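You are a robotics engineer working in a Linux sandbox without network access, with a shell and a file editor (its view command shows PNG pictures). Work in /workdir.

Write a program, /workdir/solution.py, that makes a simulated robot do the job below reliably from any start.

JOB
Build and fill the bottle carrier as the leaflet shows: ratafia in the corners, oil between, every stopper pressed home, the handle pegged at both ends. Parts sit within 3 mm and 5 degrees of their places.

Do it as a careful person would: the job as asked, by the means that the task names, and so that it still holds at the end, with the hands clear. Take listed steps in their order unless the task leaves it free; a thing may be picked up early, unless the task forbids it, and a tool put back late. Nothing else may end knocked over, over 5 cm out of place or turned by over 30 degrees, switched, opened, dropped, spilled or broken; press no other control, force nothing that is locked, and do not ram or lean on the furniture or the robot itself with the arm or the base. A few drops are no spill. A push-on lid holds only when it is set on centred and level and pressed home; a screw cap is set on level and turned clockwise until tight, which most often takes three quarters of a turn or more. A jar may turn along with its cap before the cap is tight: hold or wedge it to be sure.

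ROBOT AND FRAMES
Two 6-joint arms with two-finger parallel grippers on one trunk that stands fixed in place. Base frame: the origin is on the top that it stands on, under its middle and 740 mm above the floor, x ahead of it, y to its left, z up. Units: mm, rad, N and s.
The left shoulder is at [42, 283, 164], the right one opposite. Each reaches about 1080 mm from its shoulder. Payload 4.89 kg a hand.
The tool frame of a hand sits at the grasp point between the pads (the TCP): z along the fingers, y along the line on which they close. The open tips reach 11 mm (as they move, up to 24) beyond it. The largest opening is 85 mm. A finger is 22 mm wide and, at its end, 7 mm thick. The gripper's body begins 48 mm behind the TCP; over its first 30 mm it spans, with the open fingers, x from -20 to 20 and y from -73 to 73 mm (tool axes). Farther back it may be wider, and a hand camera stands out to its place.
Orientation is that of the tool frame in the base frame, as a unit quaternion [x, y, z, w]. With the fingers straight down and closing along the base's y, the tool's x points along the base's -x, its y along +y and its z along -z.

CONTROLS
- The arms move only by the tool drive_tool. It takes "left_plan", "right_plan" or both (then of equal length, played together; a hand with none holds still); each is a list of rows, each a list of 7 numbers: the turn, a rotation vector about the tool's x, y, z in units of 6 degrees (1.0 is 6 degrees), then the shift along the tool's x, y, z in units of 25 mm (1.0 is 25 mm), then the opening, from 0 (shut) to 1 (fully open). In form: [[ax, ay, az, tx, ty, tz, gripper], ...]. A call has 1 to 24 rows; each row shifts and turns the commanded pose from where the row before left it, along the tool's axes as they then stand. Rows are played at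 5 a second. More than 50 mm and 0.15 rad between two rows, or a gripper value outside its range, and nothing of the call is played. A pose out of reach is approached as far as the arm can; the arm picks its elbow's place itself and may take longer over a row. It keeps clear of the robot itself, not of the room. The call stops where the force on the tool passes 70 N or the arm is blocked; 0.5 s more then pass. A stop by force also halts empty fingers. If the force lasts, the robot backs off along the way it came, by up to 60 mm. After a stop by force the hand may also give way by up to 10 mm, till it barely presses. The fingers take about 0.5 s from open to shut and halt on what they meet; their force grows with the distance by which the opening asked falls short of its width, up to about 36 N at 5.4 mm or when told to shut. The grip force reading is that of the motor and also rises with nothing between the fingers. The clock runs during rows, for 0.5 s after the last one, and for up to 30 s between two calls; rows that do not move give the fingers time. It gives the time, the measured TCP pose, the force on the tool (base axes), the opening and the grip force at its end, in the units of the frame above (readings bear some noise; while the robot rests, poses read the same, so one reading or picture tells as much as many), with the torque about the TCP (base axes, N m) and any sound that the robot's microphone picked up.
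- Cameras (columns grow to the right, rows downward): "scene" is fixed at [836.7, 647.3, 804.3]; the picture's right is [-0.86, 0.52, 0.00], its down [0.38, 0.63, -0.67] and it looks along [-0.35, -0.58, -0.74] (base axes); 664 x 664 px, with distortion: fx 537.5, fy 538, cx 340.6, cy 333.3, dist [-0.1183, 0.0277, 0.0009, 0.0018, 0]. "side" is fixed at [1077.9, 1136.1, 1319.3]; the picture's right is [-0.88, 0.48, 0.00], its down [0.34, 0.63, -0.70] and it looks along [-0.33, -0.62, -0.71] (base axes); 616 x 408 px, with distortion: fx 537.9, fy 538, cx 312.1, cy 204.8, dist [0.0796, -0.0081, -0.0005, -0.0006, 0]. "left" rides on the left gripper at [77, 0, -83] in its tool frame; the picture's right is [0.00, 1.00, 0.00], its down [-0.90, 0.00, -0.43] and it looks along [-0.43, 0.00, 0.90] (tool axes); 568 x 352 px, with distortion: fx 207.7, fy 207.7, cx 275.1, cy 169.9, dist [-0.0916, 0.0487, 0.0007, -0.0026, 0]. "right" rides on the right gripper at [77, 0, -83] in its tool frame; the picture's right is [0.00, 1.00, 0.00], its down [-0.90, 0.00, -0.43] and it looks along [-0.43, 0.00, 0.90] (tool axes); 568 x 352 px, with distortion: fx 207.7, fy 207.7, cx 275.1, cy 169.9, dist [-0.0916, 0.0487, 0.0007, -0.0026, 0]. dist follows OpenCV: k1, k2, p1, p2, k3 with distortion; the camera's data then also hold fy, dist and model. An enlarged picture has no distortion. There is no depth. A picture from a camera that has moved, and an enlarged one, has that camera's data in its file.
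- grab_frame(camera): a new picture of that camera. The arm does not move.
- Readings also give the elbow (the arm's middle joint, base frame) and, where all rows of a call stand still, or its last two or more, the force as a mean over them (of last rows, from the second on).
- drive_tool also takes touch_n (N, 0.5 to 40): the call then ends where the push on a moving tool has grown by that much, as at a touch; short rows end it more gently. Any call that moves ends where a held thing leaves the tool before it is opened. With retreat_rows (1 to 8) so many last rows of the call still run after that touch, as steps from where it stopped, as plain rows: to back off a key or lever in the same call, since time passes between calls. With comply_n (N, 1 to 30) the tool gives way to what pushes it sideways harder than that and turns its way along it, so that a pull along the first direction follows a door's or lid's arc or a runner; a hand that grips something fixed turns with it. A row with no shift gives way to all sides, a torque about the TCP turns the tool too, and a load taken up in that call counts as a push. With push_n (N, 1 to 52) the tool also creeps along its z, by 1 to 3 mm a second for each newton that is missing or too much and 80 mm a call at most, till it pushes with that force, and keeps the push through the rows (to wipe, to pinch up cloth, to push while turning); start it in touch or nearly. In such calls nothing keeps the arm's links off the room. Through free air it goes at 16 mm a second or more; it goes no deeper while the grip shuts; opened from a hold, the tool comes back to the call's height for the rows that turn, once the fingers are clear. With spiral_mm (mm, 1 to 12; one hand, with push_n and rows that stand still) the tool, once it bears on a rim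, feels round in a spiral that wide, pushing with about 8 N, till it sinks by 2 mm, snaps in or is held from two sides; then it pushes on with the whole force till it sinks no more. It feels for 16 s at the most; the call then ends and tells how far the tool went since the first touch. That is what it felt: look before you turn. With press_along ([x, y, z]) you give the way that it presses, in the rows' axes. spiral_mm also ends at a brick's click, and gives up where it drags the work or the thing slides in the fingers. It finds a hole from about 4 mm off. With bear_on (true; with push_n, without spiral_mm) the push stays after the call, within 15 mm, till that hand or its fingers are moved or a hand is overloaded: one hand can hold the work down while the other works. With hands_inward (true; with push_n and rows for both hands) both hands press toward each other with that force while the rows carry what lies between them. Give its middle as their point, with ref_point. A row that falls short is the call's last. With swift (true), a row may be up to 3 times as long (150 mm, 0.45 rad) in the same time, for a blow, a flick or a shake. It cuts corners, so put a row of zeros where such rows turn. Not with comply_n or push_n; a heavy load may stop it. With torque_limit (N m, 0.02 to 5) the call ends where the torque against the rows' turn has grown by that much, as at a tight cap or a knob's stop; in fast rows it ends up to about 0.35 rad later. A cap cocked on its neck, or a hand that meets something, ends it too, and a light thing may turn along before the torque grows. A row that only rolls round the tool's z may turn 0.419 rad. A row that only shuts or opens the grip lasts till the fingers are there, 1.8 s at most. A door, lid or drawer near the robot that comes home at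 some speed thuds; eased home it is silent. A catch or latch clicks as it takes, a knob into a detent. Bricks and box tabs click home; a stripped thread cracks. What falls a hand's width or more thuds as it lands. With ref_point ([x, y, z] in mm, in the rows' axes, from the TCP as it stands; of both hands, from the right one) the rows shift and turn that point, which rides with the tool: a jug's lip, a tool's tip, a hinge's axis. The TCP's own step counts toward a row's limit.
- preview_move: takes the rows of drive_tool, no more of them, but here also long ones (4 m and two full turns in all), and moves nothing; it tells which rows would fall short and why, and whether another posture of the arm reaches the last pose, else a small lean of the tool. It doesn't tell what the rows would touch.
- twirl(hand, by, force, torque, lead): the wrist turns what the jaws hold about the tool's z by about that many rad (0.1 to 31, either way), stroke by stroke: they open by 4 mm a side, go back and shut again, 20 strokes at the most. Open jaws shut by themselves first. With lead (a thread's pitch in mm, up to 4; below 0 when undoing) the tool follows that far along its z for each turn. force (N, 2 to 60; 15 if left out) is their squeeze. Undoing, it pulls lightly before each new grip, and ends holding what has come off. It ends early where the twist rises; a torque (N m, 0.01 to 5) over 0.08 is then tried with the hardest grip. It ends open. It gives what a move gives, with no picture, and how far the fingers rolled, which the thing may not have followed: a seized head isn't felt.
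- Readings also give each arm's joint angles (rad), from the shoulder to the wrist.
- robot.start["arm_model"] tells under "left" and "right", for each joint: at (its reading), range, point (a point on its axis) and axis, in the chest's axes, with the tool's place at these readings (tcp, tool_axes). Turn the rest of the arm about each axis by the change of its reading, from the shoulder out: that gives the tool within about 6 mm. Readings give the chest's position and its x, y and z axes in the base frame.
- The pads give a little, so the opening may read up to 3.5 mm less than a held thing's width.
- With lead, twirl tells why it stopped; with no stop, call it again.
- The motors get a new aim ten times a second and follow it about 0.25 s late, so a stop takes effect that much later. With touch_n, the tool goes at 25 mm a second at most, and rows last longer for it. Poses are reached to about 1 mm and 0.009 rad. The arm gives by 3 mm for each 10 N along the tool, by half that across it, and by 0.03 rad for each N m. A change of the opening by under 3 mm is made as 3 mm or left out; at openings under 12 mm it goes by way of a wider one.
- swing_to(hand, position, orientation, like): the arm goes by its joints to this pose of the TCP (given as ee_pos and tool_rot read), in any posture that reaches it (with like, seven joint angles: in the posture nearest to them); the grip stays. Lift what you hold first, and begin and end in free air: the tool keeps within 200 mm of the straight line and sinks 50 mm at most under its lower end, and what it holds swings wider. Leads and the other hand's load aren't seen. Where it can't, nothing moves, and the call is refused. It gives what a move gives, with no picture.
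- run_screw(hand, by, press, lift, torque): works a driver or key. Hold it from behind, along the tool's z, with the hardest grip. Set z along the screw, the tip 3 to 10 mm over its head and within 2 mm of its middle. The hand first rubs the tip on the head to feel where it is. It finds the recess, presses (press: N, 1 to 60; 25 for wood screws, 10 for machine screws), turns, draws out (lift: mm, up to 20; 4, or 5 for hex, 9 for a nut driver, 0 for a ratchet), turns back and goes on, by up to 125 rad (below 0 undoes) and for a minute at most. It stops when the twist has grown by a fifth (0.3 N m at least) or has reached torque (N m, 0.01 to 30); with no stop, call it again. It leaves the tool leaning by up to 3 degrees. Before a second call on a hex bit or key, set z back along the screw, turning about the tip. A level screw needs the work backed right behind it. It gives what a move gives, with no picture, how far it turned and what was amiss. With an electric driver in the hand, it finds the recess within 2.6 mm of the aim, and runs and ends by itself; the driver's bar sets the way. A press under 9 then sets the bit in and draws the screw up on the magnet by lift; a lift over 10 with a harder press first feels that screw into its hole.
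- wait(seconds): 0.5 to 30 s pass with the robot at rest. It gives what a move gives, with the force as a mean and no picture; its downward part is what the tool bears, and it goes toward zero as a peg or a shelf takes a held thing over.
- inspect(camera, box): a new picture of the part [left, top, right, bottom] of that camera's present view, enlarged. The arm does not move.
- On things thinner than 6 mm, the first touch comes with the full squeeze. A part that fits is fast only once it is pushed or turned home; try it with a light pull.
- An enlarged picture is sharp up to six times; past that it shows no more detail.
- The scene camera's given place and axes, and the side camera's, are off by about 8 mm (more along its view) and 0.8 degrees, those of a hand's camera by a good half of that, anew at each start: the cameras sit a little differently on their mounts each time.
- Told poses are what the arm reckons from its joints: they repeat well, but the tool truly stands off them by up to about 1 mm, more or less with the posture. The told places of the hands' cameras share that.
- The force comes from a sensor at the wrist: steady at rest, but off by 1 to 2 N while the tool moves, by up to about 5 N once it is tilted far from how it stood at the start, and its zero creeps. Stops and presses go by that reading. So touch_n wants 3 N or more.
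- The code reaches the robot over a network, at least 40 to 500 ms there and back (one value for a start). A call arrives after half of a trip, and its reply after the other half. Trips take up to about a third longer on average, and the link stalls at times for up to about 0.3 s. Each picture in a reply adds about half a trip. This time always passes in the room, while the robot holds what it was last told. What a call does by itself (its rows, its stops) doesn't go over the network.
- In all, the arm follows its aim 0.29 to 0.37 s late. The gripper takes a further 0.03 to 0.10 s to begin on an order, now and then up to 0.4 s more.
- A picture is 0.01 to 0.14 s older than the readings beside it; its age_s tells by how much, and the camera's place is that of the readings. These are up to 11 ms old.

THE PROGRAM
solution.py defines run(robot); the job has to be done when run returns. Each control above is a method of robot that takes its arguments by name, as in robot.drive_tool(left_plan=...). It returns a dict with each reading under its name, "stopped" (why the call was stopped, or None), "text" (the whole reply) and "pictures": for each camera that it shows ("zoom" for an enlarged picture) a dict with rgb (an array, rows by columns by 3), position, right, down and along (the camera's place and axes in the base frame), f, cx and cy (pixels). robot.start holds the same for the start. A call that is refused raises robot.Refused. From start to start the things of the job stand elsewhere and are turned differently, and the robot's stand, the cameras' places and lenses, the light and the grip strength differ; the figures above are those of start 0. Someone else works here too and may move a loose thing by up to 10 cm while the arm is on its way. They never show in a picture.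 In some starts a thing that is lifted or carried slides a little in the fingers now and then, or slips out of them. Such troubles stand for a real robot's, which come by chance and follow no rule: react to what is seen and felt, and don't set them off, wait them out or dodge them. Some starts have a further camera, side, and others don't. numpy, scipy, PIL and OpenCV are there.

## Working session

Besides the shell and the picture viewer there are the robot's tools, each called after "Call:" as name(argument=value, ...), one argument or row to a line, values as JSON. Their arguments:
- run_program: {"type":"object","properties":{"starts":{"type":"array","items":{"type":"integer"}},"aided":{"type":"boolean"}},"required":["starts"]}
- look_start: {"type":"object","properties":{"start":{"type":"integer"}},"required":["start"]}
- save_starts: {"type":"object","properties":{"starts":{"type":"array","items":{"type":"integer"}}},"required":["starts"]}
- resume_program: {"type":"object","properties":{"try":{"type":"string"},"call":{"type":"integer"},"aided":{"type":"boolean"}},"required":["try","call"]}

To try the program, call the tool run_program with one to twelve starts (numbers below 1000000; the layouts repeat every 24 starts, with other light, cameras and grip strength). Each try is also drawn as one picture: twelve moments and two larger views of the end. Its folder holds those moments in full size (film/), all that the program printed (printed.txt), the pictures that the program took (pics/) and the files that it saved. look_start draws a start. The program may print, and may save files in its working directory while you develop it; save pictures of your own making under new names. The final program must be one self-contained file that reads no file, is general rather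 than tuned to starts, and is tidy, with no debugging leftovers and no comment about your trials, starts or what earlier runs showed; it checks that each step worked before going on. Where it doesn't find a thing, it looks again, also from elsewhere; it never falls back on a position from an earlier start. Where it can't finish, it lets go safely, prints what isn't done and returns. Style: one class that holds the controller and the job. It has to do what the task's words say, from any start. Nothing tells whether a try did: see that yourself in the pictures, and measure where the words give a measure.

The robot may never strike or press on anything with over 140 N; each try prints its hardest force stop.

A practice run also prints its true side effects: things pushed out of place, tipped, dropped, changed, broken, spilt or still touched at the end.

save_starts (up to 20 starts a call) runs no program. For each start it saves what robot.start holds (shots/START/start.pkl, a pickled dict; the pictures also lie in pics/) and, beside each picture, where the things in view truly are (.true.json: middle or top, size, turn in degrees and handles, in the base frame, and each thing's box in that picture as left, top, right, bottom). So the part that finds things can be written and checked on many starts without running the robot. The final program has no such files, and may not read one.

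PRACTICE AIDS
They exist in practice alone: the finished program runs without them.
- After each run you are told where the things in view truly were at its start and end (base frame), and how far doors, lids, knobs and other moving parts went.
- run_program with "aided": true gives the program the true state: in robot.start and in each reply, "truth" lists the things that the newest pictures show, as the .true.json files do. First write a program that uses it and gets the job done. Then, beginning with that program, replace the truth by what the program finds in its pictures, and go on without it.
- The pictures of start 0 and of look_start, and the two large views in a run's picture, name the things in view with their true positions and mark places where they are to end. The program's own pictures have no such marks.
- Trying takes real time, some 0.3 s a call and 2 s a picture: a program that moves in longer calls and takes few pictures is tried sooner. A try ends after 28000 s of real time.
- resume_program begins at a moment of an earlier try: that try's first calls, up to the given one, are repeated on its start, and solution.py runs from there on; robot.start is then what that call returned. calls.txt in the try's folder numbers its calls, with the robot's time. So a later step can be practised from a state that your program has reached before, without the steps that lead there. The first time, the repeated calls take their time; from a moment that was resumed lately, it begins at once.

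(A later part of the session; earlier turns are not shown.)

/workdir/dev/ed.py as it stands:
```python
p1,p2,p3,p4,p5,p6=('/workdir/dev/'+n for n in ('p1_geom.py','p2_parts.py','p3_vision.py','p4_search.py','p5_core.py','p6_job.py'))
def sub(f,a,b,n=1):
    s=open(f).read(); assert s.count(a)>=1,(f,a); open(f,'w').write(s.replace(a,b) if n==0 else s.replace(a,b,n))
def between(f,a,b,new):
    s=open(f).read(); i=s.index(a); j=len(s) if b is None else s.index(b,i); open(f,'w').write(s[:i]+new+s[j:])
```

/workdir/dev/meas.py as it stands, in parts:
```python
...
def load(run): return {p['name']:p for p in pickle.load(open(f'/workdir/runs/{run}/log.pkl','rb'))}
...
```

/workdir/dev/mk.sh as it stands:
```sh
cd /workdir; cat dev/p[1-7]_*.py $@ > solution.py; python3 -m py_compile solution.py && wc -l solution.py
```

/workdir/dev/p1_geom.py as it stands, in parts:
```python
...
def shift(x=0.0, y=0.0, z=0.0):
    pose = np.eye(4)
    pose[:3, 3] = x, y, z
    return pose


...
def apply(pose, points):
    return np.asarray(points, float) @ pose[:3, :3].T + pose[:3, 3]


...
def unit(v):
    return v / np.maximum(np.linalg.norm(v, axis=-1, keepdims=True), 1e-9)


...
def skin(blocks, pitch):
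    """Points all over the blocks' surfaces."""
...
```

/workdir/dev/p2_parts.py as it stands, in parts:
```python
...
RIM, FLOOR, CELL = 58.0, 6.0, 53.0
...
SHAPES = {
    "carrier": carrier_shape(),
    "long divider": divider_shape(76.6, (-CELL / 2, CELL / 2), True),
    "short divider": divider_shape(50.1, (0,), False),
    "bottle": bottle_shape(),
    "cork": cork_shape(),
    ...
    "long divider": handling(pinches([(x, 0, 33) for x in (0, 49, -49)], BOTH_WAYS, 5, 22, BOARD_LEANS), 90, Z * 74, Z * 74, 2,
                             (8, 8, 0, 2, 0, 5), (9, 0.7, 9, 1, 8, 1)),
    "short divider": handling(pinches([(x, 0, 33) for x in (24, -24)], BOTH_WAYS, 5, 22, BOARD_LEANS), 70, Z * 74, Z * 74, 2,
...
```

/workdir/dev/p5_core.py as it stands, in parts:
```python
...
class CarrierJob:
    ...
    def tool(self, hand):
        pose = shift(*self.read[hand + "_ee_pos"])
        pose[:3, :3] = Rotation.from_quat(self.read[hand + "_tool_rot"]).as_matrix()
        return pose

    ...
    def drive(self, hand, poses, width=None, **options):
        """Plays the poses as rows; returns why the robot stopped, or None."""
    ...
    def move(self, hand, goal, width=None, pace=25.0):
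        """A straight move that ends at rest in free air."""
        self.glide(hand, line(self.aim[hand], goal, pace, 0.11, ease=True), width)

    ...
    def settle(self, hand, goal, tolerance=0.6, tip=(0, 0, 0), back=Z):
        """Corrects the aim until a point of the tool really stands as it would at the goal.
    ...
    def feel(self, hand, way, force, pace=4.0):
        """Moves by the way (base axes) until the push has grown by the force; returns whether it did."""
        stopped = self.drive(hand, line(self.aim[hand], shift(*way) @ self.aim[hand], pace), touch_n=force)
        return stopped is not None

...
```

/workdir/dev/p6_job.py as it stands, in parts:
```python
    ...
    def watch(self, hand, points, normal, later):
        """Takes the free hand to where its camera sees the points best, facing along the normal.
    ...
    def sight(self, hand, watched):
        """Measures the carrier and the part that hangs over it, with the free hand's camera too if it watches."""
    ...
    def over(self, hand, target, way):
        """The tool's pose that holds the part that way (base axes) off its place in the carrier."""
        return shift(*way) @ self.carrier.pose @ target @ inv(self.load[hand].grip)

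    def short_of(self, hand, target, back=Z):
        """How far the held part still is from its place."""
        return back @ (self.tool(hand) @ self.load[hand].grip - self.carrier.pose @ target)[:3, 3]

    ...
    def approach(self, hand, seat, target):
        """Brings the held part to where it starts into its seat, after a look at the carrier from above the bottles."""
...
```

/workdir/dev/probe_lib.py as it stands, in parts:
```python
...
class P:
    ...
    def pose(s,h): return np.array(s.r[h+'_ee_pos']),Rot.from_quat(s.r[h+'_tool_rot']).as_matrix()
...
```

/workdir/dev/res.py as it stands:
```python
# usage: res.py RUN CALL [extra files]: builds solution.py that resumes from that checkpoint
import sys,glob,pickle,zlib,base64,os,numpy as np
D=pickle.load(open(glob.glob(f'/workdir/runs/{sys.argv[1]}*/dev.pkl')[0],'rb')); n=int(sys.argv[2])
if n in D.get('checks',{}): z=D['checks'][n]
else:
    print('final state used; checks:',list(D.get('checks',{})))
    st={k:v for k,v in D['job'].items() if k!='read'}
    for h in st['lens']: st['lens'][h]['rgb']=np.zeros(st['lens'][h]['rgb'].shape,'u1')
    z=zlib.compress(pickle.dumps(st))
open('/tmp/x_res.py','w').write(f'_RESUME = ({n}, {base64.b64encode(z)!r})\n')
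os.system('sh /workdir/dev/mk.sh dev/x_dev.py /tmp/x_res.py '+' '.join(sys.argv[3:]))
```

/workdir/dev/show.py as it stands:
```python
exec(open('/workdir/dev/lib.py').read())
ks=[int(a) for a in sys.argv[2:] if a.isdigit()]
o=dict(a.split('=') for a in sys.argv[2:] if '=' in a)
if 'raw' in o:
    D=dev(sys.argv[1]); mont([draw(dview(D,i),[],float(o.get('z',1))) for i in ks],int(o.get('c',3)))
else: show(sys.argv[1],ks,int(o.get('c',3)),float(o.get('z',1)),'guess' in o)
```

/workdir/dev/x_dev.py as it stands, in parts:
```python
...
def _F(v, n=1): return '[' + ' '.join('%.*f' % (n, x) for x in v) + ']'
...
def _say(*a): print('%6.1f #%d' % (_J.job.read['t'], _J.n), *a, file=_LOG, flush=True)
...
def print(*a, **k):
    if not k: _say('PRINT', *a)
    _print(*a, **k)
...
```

```bash
cd /workdir; sed -n 25,150p runs/029_start11/log.txt | cut -c1-190
```

```text
 134.2 #45   drive left {} w 85.0 -> 85.0 (557.2 46.0 290.1|30.2 t29.9) F [-0.6 -0.1 0.9]  
 134.2 #45   watch True (557.2 46.0 290.1|30.2 t29.9)
 134.2 #46   fit1 carrier [19] sh 0.92 n 344 d [-0.1 -0.2 0.0] [0.0 0.0 0.2] (432.0 -24.8 0.0|93.6 t0.0)
 134.2 #48   fit2 carrier [21] sh 0.81 n 343 d [-0.0 0.1 -0.2] [0.0 0.0 -0.2] (431.8 -24.9 -0.2|93.4 t0.0)
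 134.2 #48   fit3 long divider [20, 21] sh 0.93 n 524 d [-0.1 0.0 0.2] [-0.9 -0.1 0.1] (430.0 -24.2 80.5|-86.7 t1.0)
 137.3 #50   fit4 carrier [22] sh 0.81 n 281 d [0.0 -0.3 0.0] [0.0 0.0 -0.2] (432.2 -24.8 0.0|93.4 t0.0)
 137.3 #52   fit5 carrier [24] sh 0.80 n 328 d [-0.2 0.3 -0.0] [0.0 0.0 0.0] (431.9 -25.1 -0.0|93.4 t0.0)
 137.3 #52   fit6 long divider [23, 24] sh 0.93 n 501 d [0.1 0.2 -0.7] [-0.3 -0.2 -0.2] (431.2 -24.8 64.5|-86.4 t0.3)
 145.3 #56   settle [0.0 0.4 -0.0][-0.1 0.3 0.3] [0.42 0.32 -0.24] [0.39 -0.13 0.14]
 147.3 #57   drive right {'touch_n': 4} w None -> 4.7 (431.9 -24.7 111.3|-86.4 t0.9) F [-0.2 -0.4 0.5]  
 150.9 #58   drive right {'touch_n': 6} w None -> 4.7 (431.6 -24.3 63.4|-86.4 t0.9) F [-0.3 -0.1 1.2] stopped in row 13 (right hand): TO 
 150.9 #58   slide_in True short -0.53
 152.6 #59   drive right {} w 17 -> 16.8 (431.5 -24.3 63.4|-86.4 t0.9) F [-0.2 -0.2 0.7]  
 155.2 #60 CHECK
 155.2 #60 PICK right short divider (438.7 -264.2 12.0|93.6 t0.0) heading -86 tilt 0 cpu 38
 166.0 #63   drive right {} w 22 -> 21.8 (431.2 -24.3 132.9|-86.4 t1.3) F [-0.3 0.1 0.0]  
 175.8 #66   fit7 short divider [25] sh 1.00 n 153 d [-0.3 1.1 -0.0] [-0.1 0.0 0.3] (437.7 -264.5 12.0|93.9 t0.1)
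 184.7 #71   settle [-0.1 0.1 0.2][-0.1 0.1 0.0][-0.1 0.0 0.1] [-0.05 0.02 -0.16] [0.09 0.25 0.27]
 187.1 #72   drive right {'touch_n': 6} w None -> 21.8 (439.4 -288.5 69.1|94.1 t0.3) F [-0.3 0.0 0.1]  
 193.6 #76   settle [-0.0 -0.1 -0.4][0.1 0.1 0.3][0.1 0.3 -0.2] [0.08 -0.47 -0.36] [0.09 0.25 -0.30]
 195.2 #77   drive right {} w 0 -> 4.7 (439.6 -288.6 68.7|93.6 t0.3) F [-0.5 -0.1 0.8]  
 197.4 #78 CHECK
 212.2 #81   drive left {} w 85.0 -> 85.0 (432.1 145.4 291.0|90.2 t29.9) F [-1.4 -0.2 0.9]  
 212.2 #81   watch True (432.1 145.4 291.0|90.2 t29.9)
 212.2 #82   fit8 carrier [26] sh 0.75 n 375 d [-0.1 -0.1 0.0] [0.0 0.0 0.2] (432.3 -24.9 0.0|93.6 t0.0)
 212.2 #84   fit9 carrier [28] sh 0.91 n 365 d [0.2 -0.3 0.4] [0.0 0.1 -0.1] (432.6 -24.8 0.4|93.5 t0.1)
 212.2 #84   fit10 short divider [27, 28] sh 0.94 n 338 d [0.1 -0.0 0.3] [1.4 0.2 -0.2] (431.1 0.9 80.6|-176.9 t1.1)
 215.1 #86   fit11 carrier [29] sh 0.68 n 336 d [-0.1 0.1 0.0] [0.0 0.0 0.1] (432.2 -25.0 0.0|93.7 t0.0)
 215.1 #88   fit12 carrier [31] sh 0.96 n 390 d [0.3 -0.4 0.4] [0.0 0.1 -0.2] (432.6 -24.7 0.4|93.5 t0.1)
 215.1 #88   fit13 short divider [30, 31] sh 0.91 n 334 d [0.1 -0.0 0.0] [0.5 -0.5 -0.2] (430.3 1.0 65.4|-176.6 t0.7)
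 222.8 #92   settle [0.3 0.1 0.1][-0.3 -1.0 0.2] [0.15 -0.54 0.48] [-0.18 0.09 0.19]
 224.9 #93   drive right {'touch_n': 4} w None -> 4.7 (454.7 2.8 109.9|-176.0 t2.0) F [-0.3 -1.0 1.7]  
 227.2 #94   drive right {'touch_n': 6} w None -> 4.7 (454.7 3.0 87.8|-176.0 t2.0) F [-0.1 0.1 1.5] stopped in row 8 (right hand): TOU 
 237.9 #100   settle [0.1 -0.6 0.2][0.1 -0.6 0.3][-0.4 0.3 -0.1] [-0.25 -0.64 -0.32] [-0.18 0.09 0.19]
 239.9 #101   drive right {'touch_n': 4} w None -> 4.7 (454.8 3.4 109.9|-176.0 t1.9) F [-0.3 0.3 0.4]  
 242.2 #102   drive right {'touch_n': 6} w None -> 4.7 (454.9 3.6 87.9|-176.0 t1.9) F [-0.8 0.0 2.3] stopped in row 8 (right hand): TOU 
 253.0 #108   settle [0.1 -0.6 0.2][0.9 0.5 -0.1][-0.1 0.4 -0.2] [0.38 0.34 -0.49] [0.28 -0.23 -0.16]
 254.7 #109   drive right {'touch_n': 4} w None -> 4.7 (455.5 2.3 114.1|-176.3 t2.3) F [-0.6 -0.1 1.2] stopped in row 5 (right hand): TOU 
 260.0 #112   settle  [0.28 0.35 0.01] [0.28 -0.23 -0.16]
 262.1 #113   drive right {'touch_n': 4} w None -> 4.7 (454.9 2.4 109.8|-176.3 t2.3) F [0.1 0.0 0.3]  
 264.3 #114   drive right {'touch_n': 6} w None -> 4.7 (454.9 2.7 88.0|-176.3 t2.1) F [-0.1 -0.2 1.9] stopped in row 8 (right hand): TOU 
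 270.2 #117   settle  [-0.06 -0.05 0.40] [0.15 0.22 -0.16]
 272.3 #118   drive right {'touch_n': 4} w None -> 4.7 (454.8 3.0 109.8|-176.3 t2.3) F [0.2 0.0 0.2]  
 274.5 #119   drive right {'touch_n': 6} w None -> 4.7 (455.1 3.3 87.9|-176.3 t2.3) F [-0.3 -0.2 2.0] stopped in row 8 (right hand): TOU 
 276.9 #120   slide_in False short 59.21
 278.8 #122   fit14 carrier [32] sh 0.70 n 345 d [2.9 -0.6 0.0] [0.0 0.0 -0.0] (432.6 -22.1 0.0|93.7 t0.0)
 278.8 #124   fit15 carrier [34] sh 0.96 n 392 d [-0.5 -0.3 0.3] [-0.0 0.0 -0.1] (433.0 -22.6 0.3|93.6 t0.0)
 278.8 #124   fit16 short divider [33, 34] sh 0.96 n 353 d [-0.2 0.2 -1.4] [-0.2 -0.0 -0.1] (430.7 2.5 63.4|-176.1 t0.2)
 288.3 #129   settle [0.5 -0.1 0.0][0.7 -0.2 0.4][-0.2 -0.2 -0.3] [-0.10 0.73 -0.16] [0.14 -0.14 0.23]
 290.4 #130   drive right {'touch_n': 4} w None -> 4.7 (454.8 4.9 110.9|-175.9 t2.0) F [-0.1 0.3 0.4]  
 291.7 #131   drive right {'touch_n': 6} w None -> 4.7 (455.1 4.7 108.9|-176.0 t1.8) F [-0.3 -0.6 -0.1] stopped in row 3 (right hand): TOU 
 297.2 #134   settle  [0.24 -0.35 -0.10] [-0.09 -0.03 0.12]
 299.2 #135   drive right {'touch_n': 4} w None -> 4.7 (454.9 5.5 110.9|-176.0 t1.8) F [-0.1 0.3 0.4]  
 301.6 #136   drive right {'touch_n': 6} w None -> 4.7 (455.2 5.5 87.9|-176.0 t1.8) F [0.1 0.2 1.7] stopped in row 8 (right hand): TOU 
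 305.8 #138   settle  [0.08 -0.10 -0.29] [-0.09 -0.03 0.12]
 307.8 #139   drive right {'touch_n': 4} w None -> 4.7 (455.7 6.5 114.3|-176.0 t1.8) F [-0.5 0.5 0.5] stopped in row 6 (right hand): TOU 
 311.4 #141   settle  [-0.04 -0.54 0.20] [-0.09 -0.03 0.12]
 313.4 #142   drive right {'touch_n': 4} w None -> 4.7 (454.1 5.9 114.3|-176.0 t1.8) F [0.7 0.0 1.6] stopped in row 6 (right hand): TOU 
 317.0 #144   settle  [-0.08 -0.21 0.21] [-0.09 -0.03 0.12]
 319.1 #145   drive right {'touch_n': 4} w None -> 4.7 (454.4 6.6 110.7|-176.0 t1.8) F [-0.2 0.3 0.0]  
 320.4 #146   drive right {'touch_n': 6} w None -> 4.7 (454.8 6.7 108.8|-176.2 t1.9) F [-0.2 0.1 -0.3] stopped in row 3 (right hand): TOU 
 322.4 #147   slide_in False short 58.78
 324.2 #149   fit17 carrier [35] sh 0.69 n 341 d [2.7 -0.4 0.0] [0.0 0.0 0.3] (432.8 -19.4 0.0|93.9 t0.0)
 324.2 #151   fit18 carrier [37] sh 0.94 n 385 d [-0.5 -0.3 0.4] [-0.0 0.0 -0.0] (433.1 -19.8 0.4|93.9 t0.0)
 324.2 #151   fit19 short divider [36, 37] sh 0.94 n 348 d [0.1 0.1 -0.2] [0.1 -0.1 -0.1] (430.4 4.3 64.5|-176.5 t0.3)
 329.0 #153   settle  [-0.04 0.14 0.35] [0.21 0.32 0.14]
 331.1 #154   drive right {'touch_n': 4} w None -> 4.7 (455.3 7.6 113.9|-175.8 t2.3) F [-1.1 0.2 0.2] stopped in row 6 (right hand): TOU 
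 335.6 #156   settle  [0.25 -0.17 0.53] [-0.01 -0.03 0.14]
 337.7 #157   drive right {'touch_n': 4} w None -> 4.7 (456.7 8.7 114.8|-175.7 t2.0) F [-0.7 0.4 0.5] stopped in row 6 (right hand): TOU 
 342.3 #159   settle  [-0.08 0.04 -0.36] [-0.00 -0.15 0.13]
 344.2 #160   drive right {'touch_n': 4} w None -> 4.7 (454.1 8.8 114.3|-175.8 t2.0) F [0.1 0.4 0.7] stopped in row 6 (right hand): TOU 
 347.9 #162   settle  [0.15 -0.36 -0.07] [-0.00 -0.15 0.13]
 350.0 #163   drive right {'touch_n': 4} w None -> 4.7 (455.2 10.5 112.9|-175.7 t2.0) F [-0.3 0.1 0.6] stopped in row 6 (right hand): TOU 
 351.2 #164   drive right {'touch_n': 6} w None -> 4.7 (455.1 10.5 112.9|-175.7 t2.0) F [-0.3 0.3 1.0] stopped in row 3 (right hand): TOU 
 358.3 #168   settle [0.4 0.4 -0.6] [-0.07 0.12 0.25] [-0.00 -0.15 0.13]
 360.4 #169   drive right {'touch_n': 4} w None -> 4.7 (455.4 7.1 111.6|-175.7 t2.0) F [-0.5 0.3 0.1]  
 362.7 #170   drive right {'touch_n': 6} w None -> 4.7 (455.8 8.2 87.8|-175.7 t2.0) F [-0.3 -0.3 1.8] stopped in row 8 (right hand): TOU 
 365.2 #171   slide_in False short 58.95
 365.2 #171 PRINT Trouble: the short divider does not go in
 365.2 #171 CHECK
 381.7 #175   drive left {} w 85.0 -> 85.0 (429.6 264.7 429.4|-60.0 t0.1) F [0.5 -0.7 0.5]  
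 386.7 #177   drive left {} w 85.0 -> 85.0 (429.7 264.7 429.8|180.0 t0.2) F [0.0 -0.7 0.8]  
 391.6 #179   drive left {} w 85.0 -> 85.0 (429.7 264.6 429.3|60.3 t0.0) F [0.0 0.1 0.8]  
 395.1 #181   drive left {} w 85.0 -> 85.0 (439.4 129.9 429.5|1.1 t0.2) F [-0.2 0.4 0.7]  
 400.1 #183   drive left {} w 85.0 -> 85.0 (439.4 130.1 429.1|120.0 t0.1) F [0.0 0.1 0.8]  
 405.0 #185   drive left {} w 85.0 -> 85.0 (439.4 130.2 429.3|-120.2 t0.1) F [-0.1 -0.1 1.0]  
 408.6 #187 STOCK True leafle(281.9 -39.7 0.0|9.2 t0.0) carrie(433.0 -19.0 0.0|94.1 t0.0) handle(364.5 388.3 12.0|2.4 t0.0) short (391.5 -254.4 12.0|93.5 t0.0) cork(404.4 170.1 6.0|0.0 t0.0)
 408.6 #187 CHECK
 431.1 #190   drive left {} w 85.0 -> 85.0 (431.8 151.0 290.0|90.2 t30.1) F [0.0 -0.1 1.2]  
 431.1 #190   watch True (431.8 151.0 290.0|90.2 t30.1)
 431.1 #191   fit20 carrier [44] sh 0.70 n 354 d [0.6 -0.3 0.0] [0.0 0.0 -0.0] (433.2 -18.4 0.0|94.1 t0.0)
 431.1 #193   fit21 carrier [46] sh 0.92 n 380 d [-0.1 -0.4 0.4] [-0.0 -0.0 0.0] (433.6 -18.5 0.4|94.2 t0.0)
 431.1 #193   fit22 short divider [45, 46] sh 0.84 n 313 d [-0.1 -0.3 0.4] [0.2 0.4 0.2] (431.6 7.8 80.2|-175.3 t0.6)
 434.2 #195   fit23 carrier [47] sh 0.70 n 345 d [0.1 0.0 0.0] [0.0 0.0 0.1] (433.2 -18.3 0.0|94.2 t0.0)
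 434.2 #197   fit24 carrier [49] sh 0.95 n 387 d [-0.3 -0.4 0.1] [-0.0 0.0 -0.1] (433.6 -18.6 0.1|94.1 t0.0)
 434.2 #197   fit25 short divider [48, 49] sh 0.87 n 323 d [0.5 -0.0 0.2] [-0.3 -0.1 0.1] (430.8 8.4 65.5|-175.7 t0.2)
 438.9 #199   settle  [0.08 0.09 -0.23] [0.18 0.02 0.07]
 440.9 #200   drive right {'touch_n': 4} w None -> 4.7 (455.8 9.6 113.6|-175.8 t2.1) F [-0.5 0.3 -0.3] stopped in row 6 (right hand): TOU 
 444.6 #202   settle  [0.20 -0.11 0.16] [0.18 0.02 0.07]
 446.7 #203   drive right {'touch_n': 4} w None -> 4.7 (455.7 9.6 113.7|-175.8 t2.1) F [-0.1 0.4 0.2] stopped in row 6 (right hand): TOU 
 450.3 #205   settle  [-0.32 0.08 0.27] [0.18 0.02 0.07]
 452.1 #206   drive right {'touch_n': 4} w None -> 4.7 (455.9 10.1 113.9|-175.8 t2.1) F [-0.6 0.4 0.4] stopped in row 6 (right hand): TOU 
 459.0 #210   settle [-0.4 0.3 0.1] [0.13 -0.63 -0.55] [-0.38 -0.12 0.19]
 461.1 #211   drive right {'touch_n': 4} w None -> 4.7 (455.7 9.9 111.0|-175.6 t1.5) F [-0.1 0.1 0.6]  
 462.3 #212   drive right {'touch_n': 6} w None -> 4.7 (456.1 9.7 109.5|-175.8 t1.4) F [-0.4 0.7 -0.1] stopped in row 3 (right hand): TOU 
 466.2 #214   settle  [-0.17 -0.13 -0.13] [0.07 0.12 0.19]
 468.2 #215   drive right {'touch_n': 4} w None -> 4.7 (455.5 10.2 110.9|-175.7 t2.0) F [-0.5 0.7 0.4]  
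 470.5 #216   drive right {'touch_n': 6} w None -> 4.7 (456.2 10.8 87.7|-175.7 t2.0) F [-0.5 -0.1 1.7] stopped in row 8 (right hand): TOU 
 472.9 #217   slide_in False short 58.91
 474.8 #219   fit26 carrier [50] sh 0.71 n 351 d [2.9 -0.7 0.0] [0.0 0.0 0.1] (433.6 -15.4 0.0|94.3 t0.0)
 474.8 #221   fit27 carrier [52] sh 0.95 n 387 d [-0.3 -0.2 0.4] [-0.0 -0.0 -0.0] (433.9 -15.6 0.4|94.2 t0.0)
 474.8 #221   fit28 short divider [51, 52] sh 0.90 n 334 d [-0.3 -0.1 -0.3] [0.1 -0.2 -0.3] (431.8 9.4 64.7|-175.9 t0.0)
 481.0 #224   settle [-0.4 -0.2 0.2] [0.23 0.04 -0.51] [-0.03 -0.02 -0.22]
 483.0 #225   drive right {'touch_n': 4} w None -> 4.7 (456.0 12.2 113.7|-175.7 t2.0) F [-0.7 0.9 0.5] stopped in row 6 (right hand): TOU 
 489.9 #229   settle [0.1 -0.4 0.2] [-0.03 0.32 -0.40] [-0.03 -0.02 -0.22]
 491.9 #230   drive right {'touch_n': 4} w None -> 4.7 (455.8 11.2 111.2|-175.7 t2.0) F [-0.2 0.5 0.3]  
 493.2 #231   drive right {'touch_n': 6} w None -> 4.7 (456.0 11.2 109.1|-175.7 t2.0) F [-0.2 0.0 -0.4] stopped in row 3 (right hand): TOU 
 500.2 #235   settle [0.5 0.3 0.3] [-0.01 -0.33 -0.02] [-0.03 -0.02 -0.22]
 502.0 #236   drive right {'touch_n': 4} w None -> 4.7 (456.5 13.1 114.4|-175.7 t2.0) F [-0.3 0.7 1.0] stopped in row 5 (right hand): TOU 
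 510.5 #241   settle [0.5 0.2 0.1][-0.7 0.1 0.0] [0.38 0.27 0.10] [-0.03 -0.13 -0.22]
 512.5 #242   drive right {'touch_n': 4} w None -> 4.7 (455.4 11.9 111.6|-175.7 t2.0) F [-0.3 0.7 0.5]  
 516.2 #243   drive right {'touch_n': 6} w None -> 4.7 (455.4 12.3 63.1|-175.6 t1.6) F [-0.1 1.0 1.0] stopped in row 13 (right hand): TO 
 516.2 #243   slide_in True short -0.59
 517.8 #244   drive right {} w 17 -> 16.8 (455.4 12.2 63.1|-175.7 t2.1) F [-0.1 -0.2 0.7]  
 520.4 #245 CHECK
 520.4 #245 PICK right short divider (391.5 -254.4 12.0|93.5 t0.0) heading -87 tilt 0 cpu 58
```

```bash
cd /workdir; sed -n 1,75p runs/029_start3/log.txt | cut -c1-190; cat dev/lib.py | head -60
```

```text
   0.0 #0 CHECK
   8.0 #2   drive left {} w 85.0 -> 85.2 (430.0 265.4 430.5|-60.1 t0.0) F [-0.1 -0.3 -0.1]  
  14.0 #5   drive left {} w 85.0 -> 85.2 (430.0 265.3 430.1|-179.9 t0.3) F [0.2 0.3 0.0]  
  19.8 #8   drive left {} w 85.0 -> 85.2 (430.1 265.3 430.1|59.9 t0.0) F [-0.9 0.4 0.7]  
  24.3 #11   drive left {} w 85.0 -> 85.2 (440.5 130.0 430.2|1.1 t0.3) F [0.0 0.8 -0.4]  
  29.6 #13   drive left {} w 85.0 -> 85.2 (440.0 129.9 430.0|119.9 t0.1) F [0.0 0.5 0.7]  
  34.9 #15   drive left {} w 85.0 -> 85.2 (440.1 129.9 430.2|-120.1 t0.1) F [-0.2 0.2 0.6]  
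  43.7 #18   drive right {} w 85.0 -> 85.2 (429.0 -264.7 429.5|60.0 t0.1) F [0.2 -0.3 0.3]  
  49.5 #21   drive right {} w 85.0 -> 85.2 (429.2 -264.6 429.3|179.8 t0.2) F [-0.3 -0.4 0.4]  
  55.4 #24   drive right {} w 85.0 -> 85.2 (429.1 -264.6 429.5|-59.9 t0.3) F [0.0 0.1 0.3]  
  59.8 #27   drive right {} w 85.0 -> 85.2 (439.5 -129.9 429.7|-1.0 t0.3) F [0.2 -0.8 0.7]  
  65.2 #29   drive right {} w 85.0 -> 85.2 (439.5 -130.1 429.4|-119.7 t0.1) F [0.0 0.2 0.5]  
  70.6 #31   drive right {} w 85.0 -> 85.2 (439.7 -129.8 429.2|120.0 t0.2) F [-0.1 0.0 0.2]  
  74.5 #33 STOCK True leafle(297.6 -59.5 0.0|6.9 t0.0) carrie(438.4 37.8 0.0|92.6 t0.0) handle(464.1 474.7 12.0|178.4 t0.0) long d(365.1 -184.1 12.0|82.7 t0.0) short (409.4 -189.7 12.0|82.7 
  74.5 #33 CHECK
  74.5 #33 CHECK
  74.5 #33 PICK right long divider (365.1 -184.1 12.0|82.7 t0.0) heading 83 tilt 0 cpu 28
 102.6 #34   drive right {} w 22 -> 21.9 (409.6 -255.9 509.3|180.0 t0.2) F [0.4 0.2 -0.6]  
 107.7 #36   fit0 long divider [18] sh 0.73 n 271 d [-0.2 0.0 -0.0] [-0.5 -0.0 -0.0] (365.0 -184.3 12.0|82.6 t0.5)
 110.6 #37   settle  [0.07 -0.23 -0.75] [0.02 0.03 -0.16]
 113.0 #38   drive right {'touch_n': 6} w None -> 21.9 (358.6 -232.5 68.4|-97.5 t0.4) F [-0.3 0.0 0.6]  
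 113.0 #38   settle  [0.35 0.34 -0.76] [0.09 -0.06 -0.16]
 114.8 #39   drive right {} w 0 -> 4.8 (358.6 -232.5 68.6|-97.5 t0.5) F [-0.1 -0.1 1.3]  
 117.2 #40 CHECK
 134.1 #44   drive left {} w 85.0 -> 85.2 (578.2 72.7 285.7|15.0 t29.9) F [-0.5 0.4 1.6]  
 134.1 #44   watch True (578.2 72.7 285.7|15.0 t29.9)
 134.1 #45   fit1 carrier [19] sh 0.85 n 288 d [0.1 -0.3 0.0] [0.0 0.0 0.0] (438.7 37.9 0.0|92.6 t0.0)
 134.1 #47   fit2 carrier [21] sh 0.81 n 332 d [-0.7 0.0 -0.0] [0.1 -0.0 -0.1] (438.7 37.1 -0.0|92.5 t0.1)
 134.1 #47   fit3 long divider [20, 21] sh 0.71 n 347 d [0.3 0.0 0.9] [-0.4 -0.0 0.0] (438.4 38.2 80.7|92.6 t0.4)
 138.2 #49   fit4 carrier [22] sh 0.89 n 286 d [-0.2 -0.0 0.0] [0.0 0.0 -0.0] (438.7 37.7 0.0|92.6 t0.0)
 138.2 #51   fit5 carrier [24] sh 0.80 n 319 d [-0.6 0.1 -0.2] [0.1 0.0 -0.1] (438.6 37.1 -0.2|92.5 t0.1)
 138.2 #51   fit6 long divider [23, 24] sh 0.83 n 412 d [0.2 -0.5 -0.6] [1.4 0.5 0.4] (437.7 37.8 63.9|93.0 t1.1)
 142.2 #52   settle  [0.32 -0.29 0.47] [-0.09 -0.16 -0.08]
 144.3 #53   drive right {'touch_n': 4} w None -> 4.8 (439.9 -11.2 109.4|-88.1 t1.1) F [-0.3 -0.2 0.3]  
 148.3 #54   drive right {'touch_n': 6} w None -> 4.8 (440.4 -11.0 62.7|-88.1 t1.1) F [-0.3 0.3 0.9] stopped in row 13 (right hand): TO 
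 148.3 #54   slide_in True short 0.53
 150.1 #55   drive right {} w 17 -> 16.8 (440.4 -11.0 62.7|-88.1 t1.1) F [-0.2 0.2 0.5]  
 152.8 #56 CHECK
 152.8 #56 PICK right short divider (409.4 -189.7 12.0|82.7 t0.0) heading 83 tilt 0 cpu 33
 165.1 #59   drive right {} w 22 -> 21.9 (439.9 -11.8 132.1|-88.1 t1.1) F [-0.6 0.4 0.0]  
 171.0 #61   fit7 short divider [25] sh 0.89 n 205 d [-0.4 -0.5 0.0] [-0.4 0.0 -0.1] (409.8 -190.1 12.0|82.6 t0.4)
 180.9 #66   settle [0.3 -0.2 -0.2][0.4 0.2 0.4][-0.4 -0.3 0.3] [0.55 0.54 -0.16] [-0.03 -0.05 0.23]
 183.3 #67   drive right {'touch_n': 6} w None -> 21.9 (407.1 -213.4 69.2|-97.2 t0.4) F [-0.5 0.7 0.3]  
 190.4 #71   settle [-0.1 0.0 -0.6][-0.4 -0.4 0.3][0.3 0.3 -0.3] [-0.27 0.44 0.14] [-0.03 -0.05 0.23]
 192.2 #72   drive right {} w 0 -> 4.8 (406.7 -214.2 69.3|-97.2 t0.4) F [-0.4 0.7 -0.2]  
 194.5 #73 CHECK
 211.2 #76   drive left {} w 85.0 -> 85.2 (511.8 187.2 286.2|60.0 t29.9) F [-1.6 1.0 0.2]  
 211.2 #76   watch True (511.8 187.2 286.2|60.0 t29.9)
 211.2 #77   fit8 carrier [26] sh 0.94 n 457 d [-0.3 0.1 0.0] [0.0 0.0 -0.6] (438.6 37.4 0.0|92.0 t0.0)
 211.2 #79   fit9 carrier [28] sh 0.84 n 431 d [-0.8 -0.6 -0.3] [-0.0 0.1 0.1] (439.2 36.5 -0.3|92.0 t0.1)
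 211.2 #79   fit10 short divider [27, 28] sh 0.91 n 308 d [-0.8 0.4 0.5] [-0.7 0.3 0.2] (436.7 63.7 80.9|2.8 t0.8)
 215.0 #81   fit11 carrier [29] sh 0.95 n 432 d [0.1 -0.5 0.0] [0.0 0.0 -0.0] (439.1 37.5 0.0|91.9 t0.0)
 215.0 #83   fit12 carrier [31] sh 0.84 n 424 d [-0.7 -0.2 -0.1] [0.0 0.0 0.1] (439.4 36.8 -0.1|92.0 t0.0)
 215.0 #83   fit13 short divider [30, 31] sh 0.91 n 309 d [0.1 0.0 -0.3] [-0.2 -0.0 0.2] (439.2 63.9 65.8|2.3 t0.4)
 218.9 #84   settle  [-0.09 -0.53 0.33] [-0.29 0.18 -0.13]
 221.1 #85   drive right {'touch_n': 4} w None -> 4.8 (414.4 63.0 110.4|-178.4 t0.7) F [-0.7 -0.2 0.5]  
 224.9 #86   drive right {'touch_n': 6} w None -> 4.8 (415.0 62.5 63.4|-178.4 t0.7) F [-0.1 0.0 1.1] stopped in row 13 (right hand): TO 
 224.9 #86   slide_in True short 0.40
 226.6 #87   drive right {} w 17 -> 16.8 (415.0 62.5 63.4|-178.4 t0.7) F [-0.4 -0.2 0.3]  
 229.5 #88 CHECK
 229.5 #88 PICK right short divider (454.3 -195.7 12.0|82.5 t0.0) heading -97 tilt 15 cpu 40
 239.2 #90   drive right {} w 22 -> 21.9 (414.5 62.0 133.3|-178.4 t0.7) F [-0.3 0.3 -0.4]  
 248.0 #93   fit14 short divider [32] sh 0.80 n 149 d [-0.0 0.5 0.0] [0.6 0.0 0.1] (453.9 -195.6 12.0|82.6 t0.6)
 250.8 #94   settle  [0.46 -0.13 -0.63] [-0.25 -0.09 0.02]
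 253.2 #95   drive right {'touch_n': 6} w None -> 21.9 (450.9 -226.0 67.9|82.4 t15.1) F [-1.1 -0.7 0.7]  
 253.2 #95   settle  [0.34 -0.42 -0.35] [-0.25 -0.09 0.02]
 255.1 #96   drive right {} w 0 -> 4.8 (450.9 -226.0 68.0|82.4 t15.1) F [-1.1 -1.0 0.3]  
 257.6 #97 CHECK
 272.1 #100   drive left {} w 85.0 -> 85.2 (442.6 154.5 286.6|89.8 t30.1) F [-2.0 2.9 1.2]  
 272.1 #100   watch True (442.6 154.5 286.6|89.8 t30.1)
 272.1 #101   fit15 carrier [33] sh 0.87 n 422 d [-0.2 0.1 0.0] [0.0 0.0 -0.3] (439.1 37.3 0.0|91.7 t0.0)
 272.1 #103   fit16 carrier [35] sh 0.91 n 386 d [0.1 -0.6 -0.0] [-0.0 0.0 0.1] (439.7 37.4 -0.0|91.7 t0.0)
 272.1 #103   fit17 short divider [34, 35] sh 0.88 n 352 d [0.2 -0.2 0.3] [0.7 0.6 0.0] (440.7 10.8 79.7|-178.3 t1.0)
 276.2 #105   fit18 carrier [36] sh 0.92 n 448 d [0.0 0.2 0.0] [0.0 0.0 -0.1] (438.9 37.3 0.0|91.6 t0.0)
 276.2 #107   fit19 carrier [38] sh 0.98 n 408 d [-0.2 -0.8 0.1] [0.0 0.1 0.1] (439.7 37.1 0.1|91.7 t0.1)
import pickle,sys,time,glob,json
sys.path.insert(0,"/workdir/dev")
for _f in sorted(glob.glob('/workdir/dev/p[1-4]_*.py')): exec(compile(open(_f).read(),_f,'exec'))
_s=open('/workdir/dev/meas.py').read(); exec(_s[_s.index('from mont'):].replace('def edges(','def edges0(').replace('def ray(','def ray0('))
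def draw(view,items,z=1,gamma=.8):
    im=cv2.resize((255*(view.rgb[:,:,::-1]/255.)**gamma).astype('u1'),None,fx=z,fy=z,interpolation=cv2.INTER_CUBIC)
    for it in items:
        part,pose=it[:2]; m=match(part,pose,view,2,it[2] if len(it)>2 else ())
        for p,f,o in zip(project(view,apply(pose,m.points)),m.found,m.offset):
            cv2.circle(im,tuple(np.round((p+.5)*z-.5).astype(int).tolist()),1 if z>1.5 else 0,(0,255,0) if f and abs(o)<1.2 else (255,0,255),-1)
    return im
def P3(p): return '(%.1f %.1f %.1f | %.2f tilt %.2f)'%(*p[:3,3],yaw_of(p)/DEG,tilt_of(p)/DEG)
exec(compile(''.join(open(f).read() for f in sorted(glob.glob('/workdir/dev/p[5-7]_*.py'))),'p5','exec'))
def fake(s):
    return CarrierJob(Bag(start=start(s)))
def views_of(run,mounts=None,pre=''):
    out=[]
    for p in pickle.load(open(f'/workdir/runs/{run}/log.pkl','rb')):
        if not p['name'].startswith(pre): continue
        m=mounts[p['hand']] if mounts else CAMERA
        v=Bag(rgb=cv2.imdecode(p['png'],1),pose=p['tool']@m,f=p['f'],centre=p['centre'],blockers=placed(p['tool'],hand_blocks(max(p['width'],0))),slopes={},hand=p['hand'],tool=p['tool'],name=p['name'],width=p['width'])
        out.append(v)
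    return out
from lay import things as truth_of
S8=[0,1,2,10,11,13,15,21]
def survey_views(s):
    M=pickle.load(open('/tmp/mounts.pkl','rb'))
    return views_of(f'008_start{s}',{h:M[s,h][0] for h in HANDS},'survey')

def dev(run):
    return pickle.load(open(glob.glob(f'/workdir/runs/{run}*/dev.pkl')[0],'rb'))
def dview(D,i,pose=None):
    p=D['views'][i]
    return Bag(rgb=cv2.imdecode(p['jpg'],1),pose=p['tool']@D['mount'][p['hand']] if pose is None else pose,f=p['f'],centre=p['centre'],blockers=list(p['blockers']),slopes={},hand=p['hand'],tool=p['tool'],id=i)
def show(run,ks,cols=3,z=1,guess=False):
    D=dev(run); ims=[]
    for k in ks:
        f=D['fits'][k]
        for i,pose in f['views']:
            im=draw(dview(D,i,pose),[(SHAPES[f['kind']],f['guess' if guess else 'pose'],f['blockers'])],z); cv2.putText(im,f'fit{k} v{i}',(4,14),0,.5,(0,255,255)); ims.append(im)
    mont(ims,cols)

def restore(run):
    D=dev(run); j=CarrierJob.__new__(CarrierJob); vars(j).update(D['job']); j.skins={}; return j
def checkpoint(run,n):
    import zlib
    D=dev(run); j=CarrierJob.__new__(CarrierJob); vars(j).update(pickle.loads(zlib.decompress(D['checks'][n]))); j.skins={}
    j.read={}
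    for h in HANDS:
        j.read.update({h+'_ee_pos':j.aim[h][:3,3],h+'_tool_rot':Rotation.from_matrix(j.aim[h][:3,:3]).as_quat(),h+'_width':j.jaws[h],h+'_joint angles':j.posture(h,j.aim[h])})
    return j
```

```bash
cd /workdir; python3 dev/show.py 029_start11 26 27 28 29 30 31 raw=1 c=3 z=1; python3 -c "
import cv2; print(cv2.imread('/tmp/m.png').shape)"
```

```text
(702, 1704, 3)
```

View /tmp/m.png

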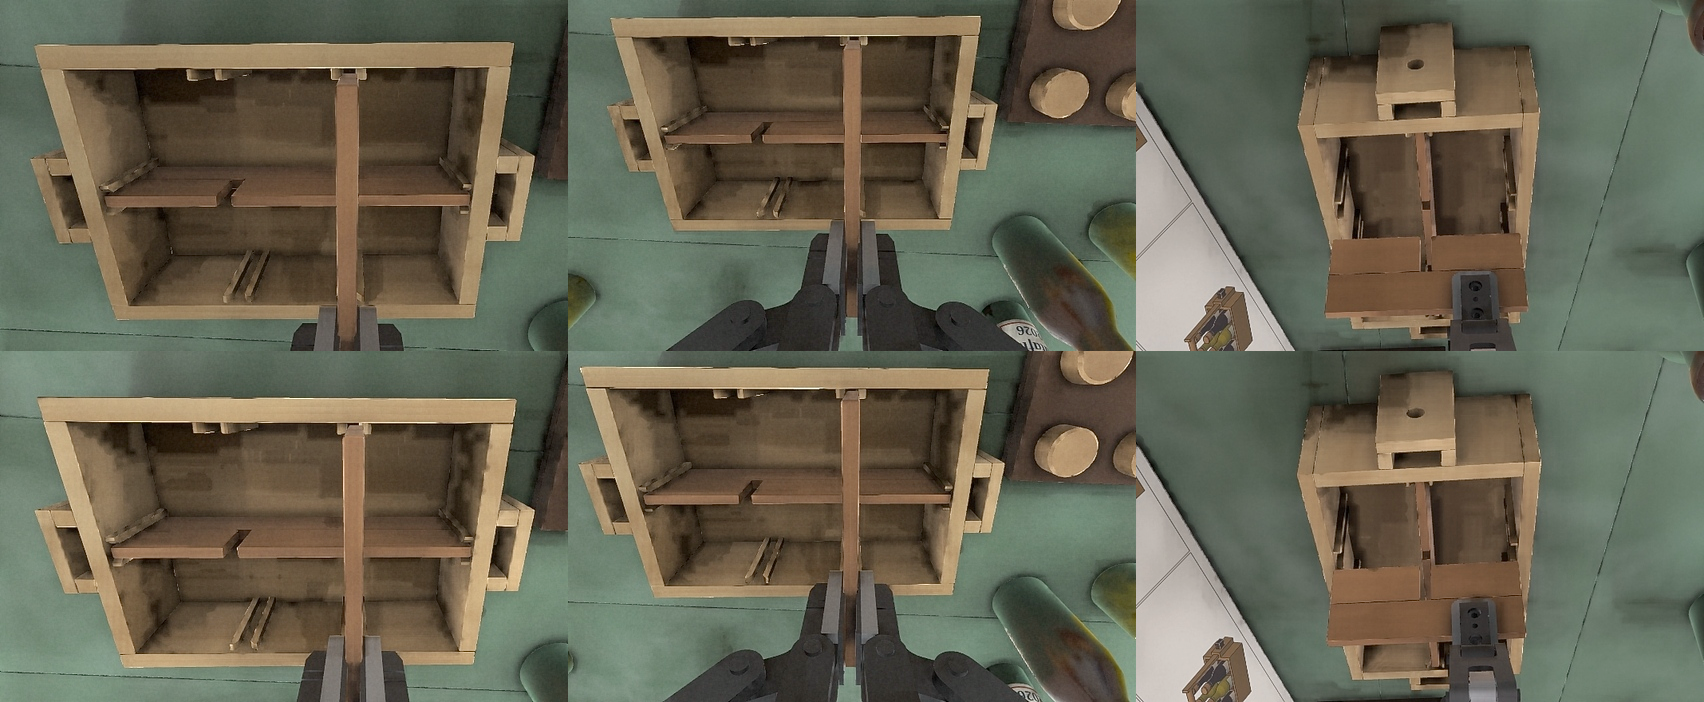

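```bash
cd /workdir; cat > /tmp/e.py <<'E'
exec(open('/workdir/dev/ed.py').read())
sub(p2,'(9, 0.7, 9, 1, 8, 1)','(9, 0.7, 9, 0, 8, 0.7)',0)
E
python3 /tmp/e.py; cat > /tmp/patch.py <<'E'
def _patch(j):
    def wig(s,hand,back,meth):
        way=(s.aim[hand][:3,:3].T@-back).tolist()
        if meth=='spiral':
            st=s.drive(hand,[s.aim[hand]]*3,push_n=8,spiral_mm=3,press_along=way)
        else:
            a=np.arange(1,23); r=np.interp(a,(0,3,18,22),(0,0.8,2.0,0))
            u=unit(np.cross(back,X+Y)); v=np.cross(back,u)
            st=s.drive(hand,[shift(*(u*np.cos(k*.8)+v*np.sin(k*.8))*q)@s.aim[hand] for k,q in zip(a,r)]+[s.aim[hand]]*2,push_n=6,press_along=way)
        _say('TEXT',s.read['text'][:600].replace('\n',' | '))
        s.aim[hand]=s.tool(hand)
    def put_board(hand,seat,target,s=j):
        depth=RIM-seat.pose[2,3]
        s.approach(hand,seat,target)
        ends=SHAPES[seat.kind].skin[SHAPES[seat.kind].skin[:,2]<40]
        place=s.carrier.pose@target
        watched=s.watch(hand,apply(shift(z=depth+10)@place,ends),place[:3,1],[s.over(hand,target,0*Z)])
        s.sight(hand,watched)
        for meth in ('own','spiral'):
          for off in ((0,0),(1.2,0),(0,1.2),(-1.2,-1.2),(0,-1.5)):
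            s.move(hand,s.over(hand,target,Z*(depth+7)))
            s.sight(hand,watched)
            pl=s.carrier.pose@target
            goal=s.over(hand,target,Z*(depth+3)+pl[:3,0]*off[0]+pl[:3,1]*off[1])
            s.move(hand,goal,pace=8); s.settle(hand,goal,0.4,apply(s.load[hand].grip,(0,0,0)),Z)
            if not s.feel(hand,-Z*12,4,1.5): s.feel(hand,-Z*(s.short_of(hand,target)+3),6,4)
            r=[s.short_of(hand,target)]
            for k in range(3):
                if r[-1]>2: wig(s,hand,Z,meth); r.append(s.short_of(hand,target))
            _say('RESULT',meth,off,_F(r))
            s.move(hand,shift(z=depth+7-r[-1])@s.aim[hand],pace=10)
        raise KeyError
    j.put_board=put_board
E
python3 dev/res.py 029_start11 78 /tmp/patch.py
```

```text
1781 solution.py
```

Call:
resume_program(
  try="029_start11",
  call=78,
)

```text
start 11: the program crashed; ended at 198 s after 0 calls; force stops 0; side effects: bc short0 is still touched; picture: runs/030_start11/film.png
truly, at the start (base frame, mm): wooden bottle carrier middle [432.0, -25.0, 29.0], turned 93.0 degrees; long divider middle [349.0, -270.0, 37.0], turned 94.0 degrees; short divider middle [438.0, -265.0, 37.0], turned 94.0 degrees; short divider middle [394.0, -267.0, 37.0], turned 94.0 degrees; small ratafia bottle middle [645.0, -99.0, 63.0], turned 99.0 degrees; small oil bottle middle [609.0, -248.0, 63.0], turned 61.0 degrees; small ratafia bottle middle [501.0, -334.0, 63.0], turned 118.0 degrees; small ratafia bottle middle [528.0, 144.0, 63.0], turned 92.0 degrees; small oil bottle middle [512.0, 220.0, 63.0], turned -154.0 degrees; small ratafia bottle middle [620.0, 152.0, 63.0], turned -106.0 degrees; carrier handle middle [365.0, 389.0, 100.0], turned -178.0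 degrees; handle peg middle [658.0, -28.0, 9.0], turned -65.0 degrees; handle peg middle [651.0, 71.0, 9.0], turned 58.0 degrees; cork stopper middle [406.0, 122.0, 21.0], turned 91.0 degrees; cork stopper middle [405.0, 170.0, 21.0], turned 91.0 degrees; cork stopper middle [404.0, 218.0, 21.0], turned 91.0 degrees
truly, at the end (base frame, mm): wooden bottle carrier middle [432.0, -25.0, 29.0], turned 93.0 degrees; long divider middle [433.0, -24.0, 31.0], turned -87.0 degrees; short divider middle [438.0, -265.0, 72.0], turned 93.0 degrees; short divider middle [393.0, -267.0, 37.0], turned 94.0 degrees; small ratafia bottle middle [645.0, -99.0, 63.0], turned 99.0 degrees; small oil bottle middle [609.0, -248.0, 63.0], turned 61.0 degrees; small ratafia bottle middle [501.0, -334.0, 63.0], turned 118.0 degrees; small ratafia bottle middle [528.0, 144.0, 63.0], turned 92.0 degrees; small oil bottle middle [512.0, 220.0, 63.0], turned -154.0 degrees; small ratafia bottle middle [620.0, 152.0, 63.0], turned -106.0 degrees; carrier handle middle [365.0, 389.0, 100.0], turned -178.0 degrees; handle peg middle [658.0, -28.0, 9.0], turned -65.0 degrees; handle peg middle [651.0, 71.0, 9.0], turned 58.0 degrees; cork stopper middle [406.0, 122.0, 21.0], turned 91.0 degrees; cork stopper middle [405.0, 170.0, 21.0], turned 91.0 degrees; cork stopper middle [404.0, 218.0, 21.0], turned 91.0 degrees
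e b) for a, b in v[h].items()} for h in HANDS} if k == 'lens' else v) for k, v in vars(j).items() if k not in ('robot', 'skins', 'read', 'lift_hands', 'survey', 'work')})
                          ~~~~~~~~~^^^^^^^^^^^^^^^^^^^^^^^^^^^^^^^^^^^^^^^^^^^^^^^^^^^^^^^^^^^^^^^^^^^^^^^^^^^^^^^^^^^^^^^^^^^^^^^^^^^^^^^^^^^^^^^^^^^^^^^^^^^^^^^^^^^^^^^^^^^^^^^^^^^^^^^^^^^^^^^^^^^^^^^^^^^^^^^^^^^^^^^^^^^^^^^^^^^^^^^^^^^^^^^^^^^^^^^^^^^^^^^^^^
AttributeError: Can't get local object '_patch.<locals>.put_board'

Traceback (most recent call last):
  File "solution.py", line 1747, in run
    _pk.dump(dict(checks=_J.checks, fits=_J.fits, views=_J.views, things=j.things, mount=j.mount, table=j.table, job={k: v for k, v in vars(j).items() if k not in ('robot', 'skins', 'lift_hands', 'survey', 'work', 'clear_part')}), open('dev.pkl', 'wb'))
    ~~~~~~~~^^^^^^^^^^^^^^^^^^^^^^^^^^^^^^^^^^^^^^^^^^^^^^^^^^^^^^^^^^^^^^^^^^^^^^^^^^^^^^^^^^^^^^^^^^^^^^^^^^^^^^^^^^^^^^^^^^^^^^^^^^^^^^^^^^^^^^^^^^^^^^^^^^^^^^^^^^^^^^^^^^^^^^^^^^^^^^^^^^^^^^^^^^^^^^^^^^^^^^^^^^^^^^^^^^^^^^^^^^^^^^^^^^^^^^^^^^^^^^^^^
AttributeError: Can't get local object '_patch.<locals>.put_board'
```

```bash
cd /workdir; sed -i 's/    j.put_board=put_board/    CarrierJob.put_board=staticmethod(put_board)/' /tmp/patch.py; python3 dev/res.py 029_start11 78 /tmp/patch.py
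```

```text
1781 solution.py
```

Call:
resume_program(
  try="029_start11",
  call=78,
)

```text
start 11: the program ran to its end; ended at 423 s after 100 calls; force stops 0; side effects: bc short0 is still touched; picture: runs/031_start11/film.png
truly, at the start (base frame, mm): wooden bottle carrier middle [432.0, -25.0, 29.0], turned 93.0 degrees; long divider middle [349.0, -270.0, 37.0], turned 94.0 degrees; short divider middle [438.0, -265.0, 37.0], turned 94.0 degrees; short divider middle [394.0, -267.0, 37.0], turned 94.0 degrees; small ratafia bottle middle [645.0, -99.0, 63.0], turned 99.0 degrees; small oil bottle middle [609.0, -248.0, 63.0], turned 61.0 degrees; small ratafia bottle middle [501.0, -334.0, 63.0], turned 118.0 degrees; small ratafia bottle middle [528.0, 144.0, 63.0], turned 92.0 degrees; small oil bottle middle [512.0, 220.0, 63.0], turned -154.0 degrees; small ratafia bottle middle [620.0, 152.0, 63.0], turned -106.0 degrees; carrier handle middle [365.0, 389.0, 100.0], turned -178.0 degrees; handle peg middle [658.0, -28.0, 9.0], turned -65.0 degrees; handle peg middle [651.0, 71.0, 9.0], turned 58.0 degrees; cork stopper middle [406.0, 122.0, 21.0], turned 91.0 degrees; cork stopper middle [405.0, 170.0, 21.0], turned 91.0 degrees; cork stopper middle [404.0, 218.0, 21.0], turned 91.0 degrees
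truly, at the end (base frame, mm): wooden bottle carrier middle [429.0, -21.0, 29.0], turned 94.0 degrees; long divider middle [429.0, -21.0, 31.0], turned -86.0 degrees; short divider middle [428.0, 6.0, 87.0], turned -176.0 degrees; short divider middle [393.0, -267.0, 37.0], turned 94.0 degrees; small ratafia bottle middle [645.0, -99.0, 63.0], turned 99.0 degrees; small oil bottle middle [609.0, -248.0, 63.0], turned 61.0 degrees; small ratafia bottle middle [501.0, -334.0, 63.0], turned 118.0 degrees; small ratafia bottle middle [528.0, 144.0, 63.0], turned 92.0 degrees; small oil bottle middle [512.0, 220.0, 63.0], turned -154.0 degrees; small ratafia bottle middle [620.0, 152.0, 63.0], turned -106.0 degrees; carrier handle middle [365.0, 389.0, 100.0], turned -178.0 degrees; handle peg middle [658.0, -28.0, 9.0], turned -65.0 degrees; handle peg middle [651.0, 71.0, 9.0], turned 58.0 degrees; cork stopper middle [406.0, 122.0, 21.0], turned 91.0 degrees; cork stopper middle [405.0, 170.0, 21.0], turned 91.0 degrees; cork stopper middle [404.0, 218.0, 21.0], turned 91.0 degrees
Traceback (most recent call last):
  File "solution.py", line 1744, in run
    j.work()
    ~~~~~~^^
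  File "solution.py", line 1664, in work
    self.build()
    ~~~~~~~~~~^^
  File "solution.py", line 1655, in build
    self.fill(seat)
    ~~~~~~~~~^^^^^^
  File "solution.py", line 1708, in new
    r = old(s, *a, **k)
  File "solution.py", line 1641, in fill
    put(hand, seat, target)
    ~~~^^^^^^^^^^^^^^^^^^^^
  File "solution.py", line 1780, in put_board
    raise KeyError
KeyError
```

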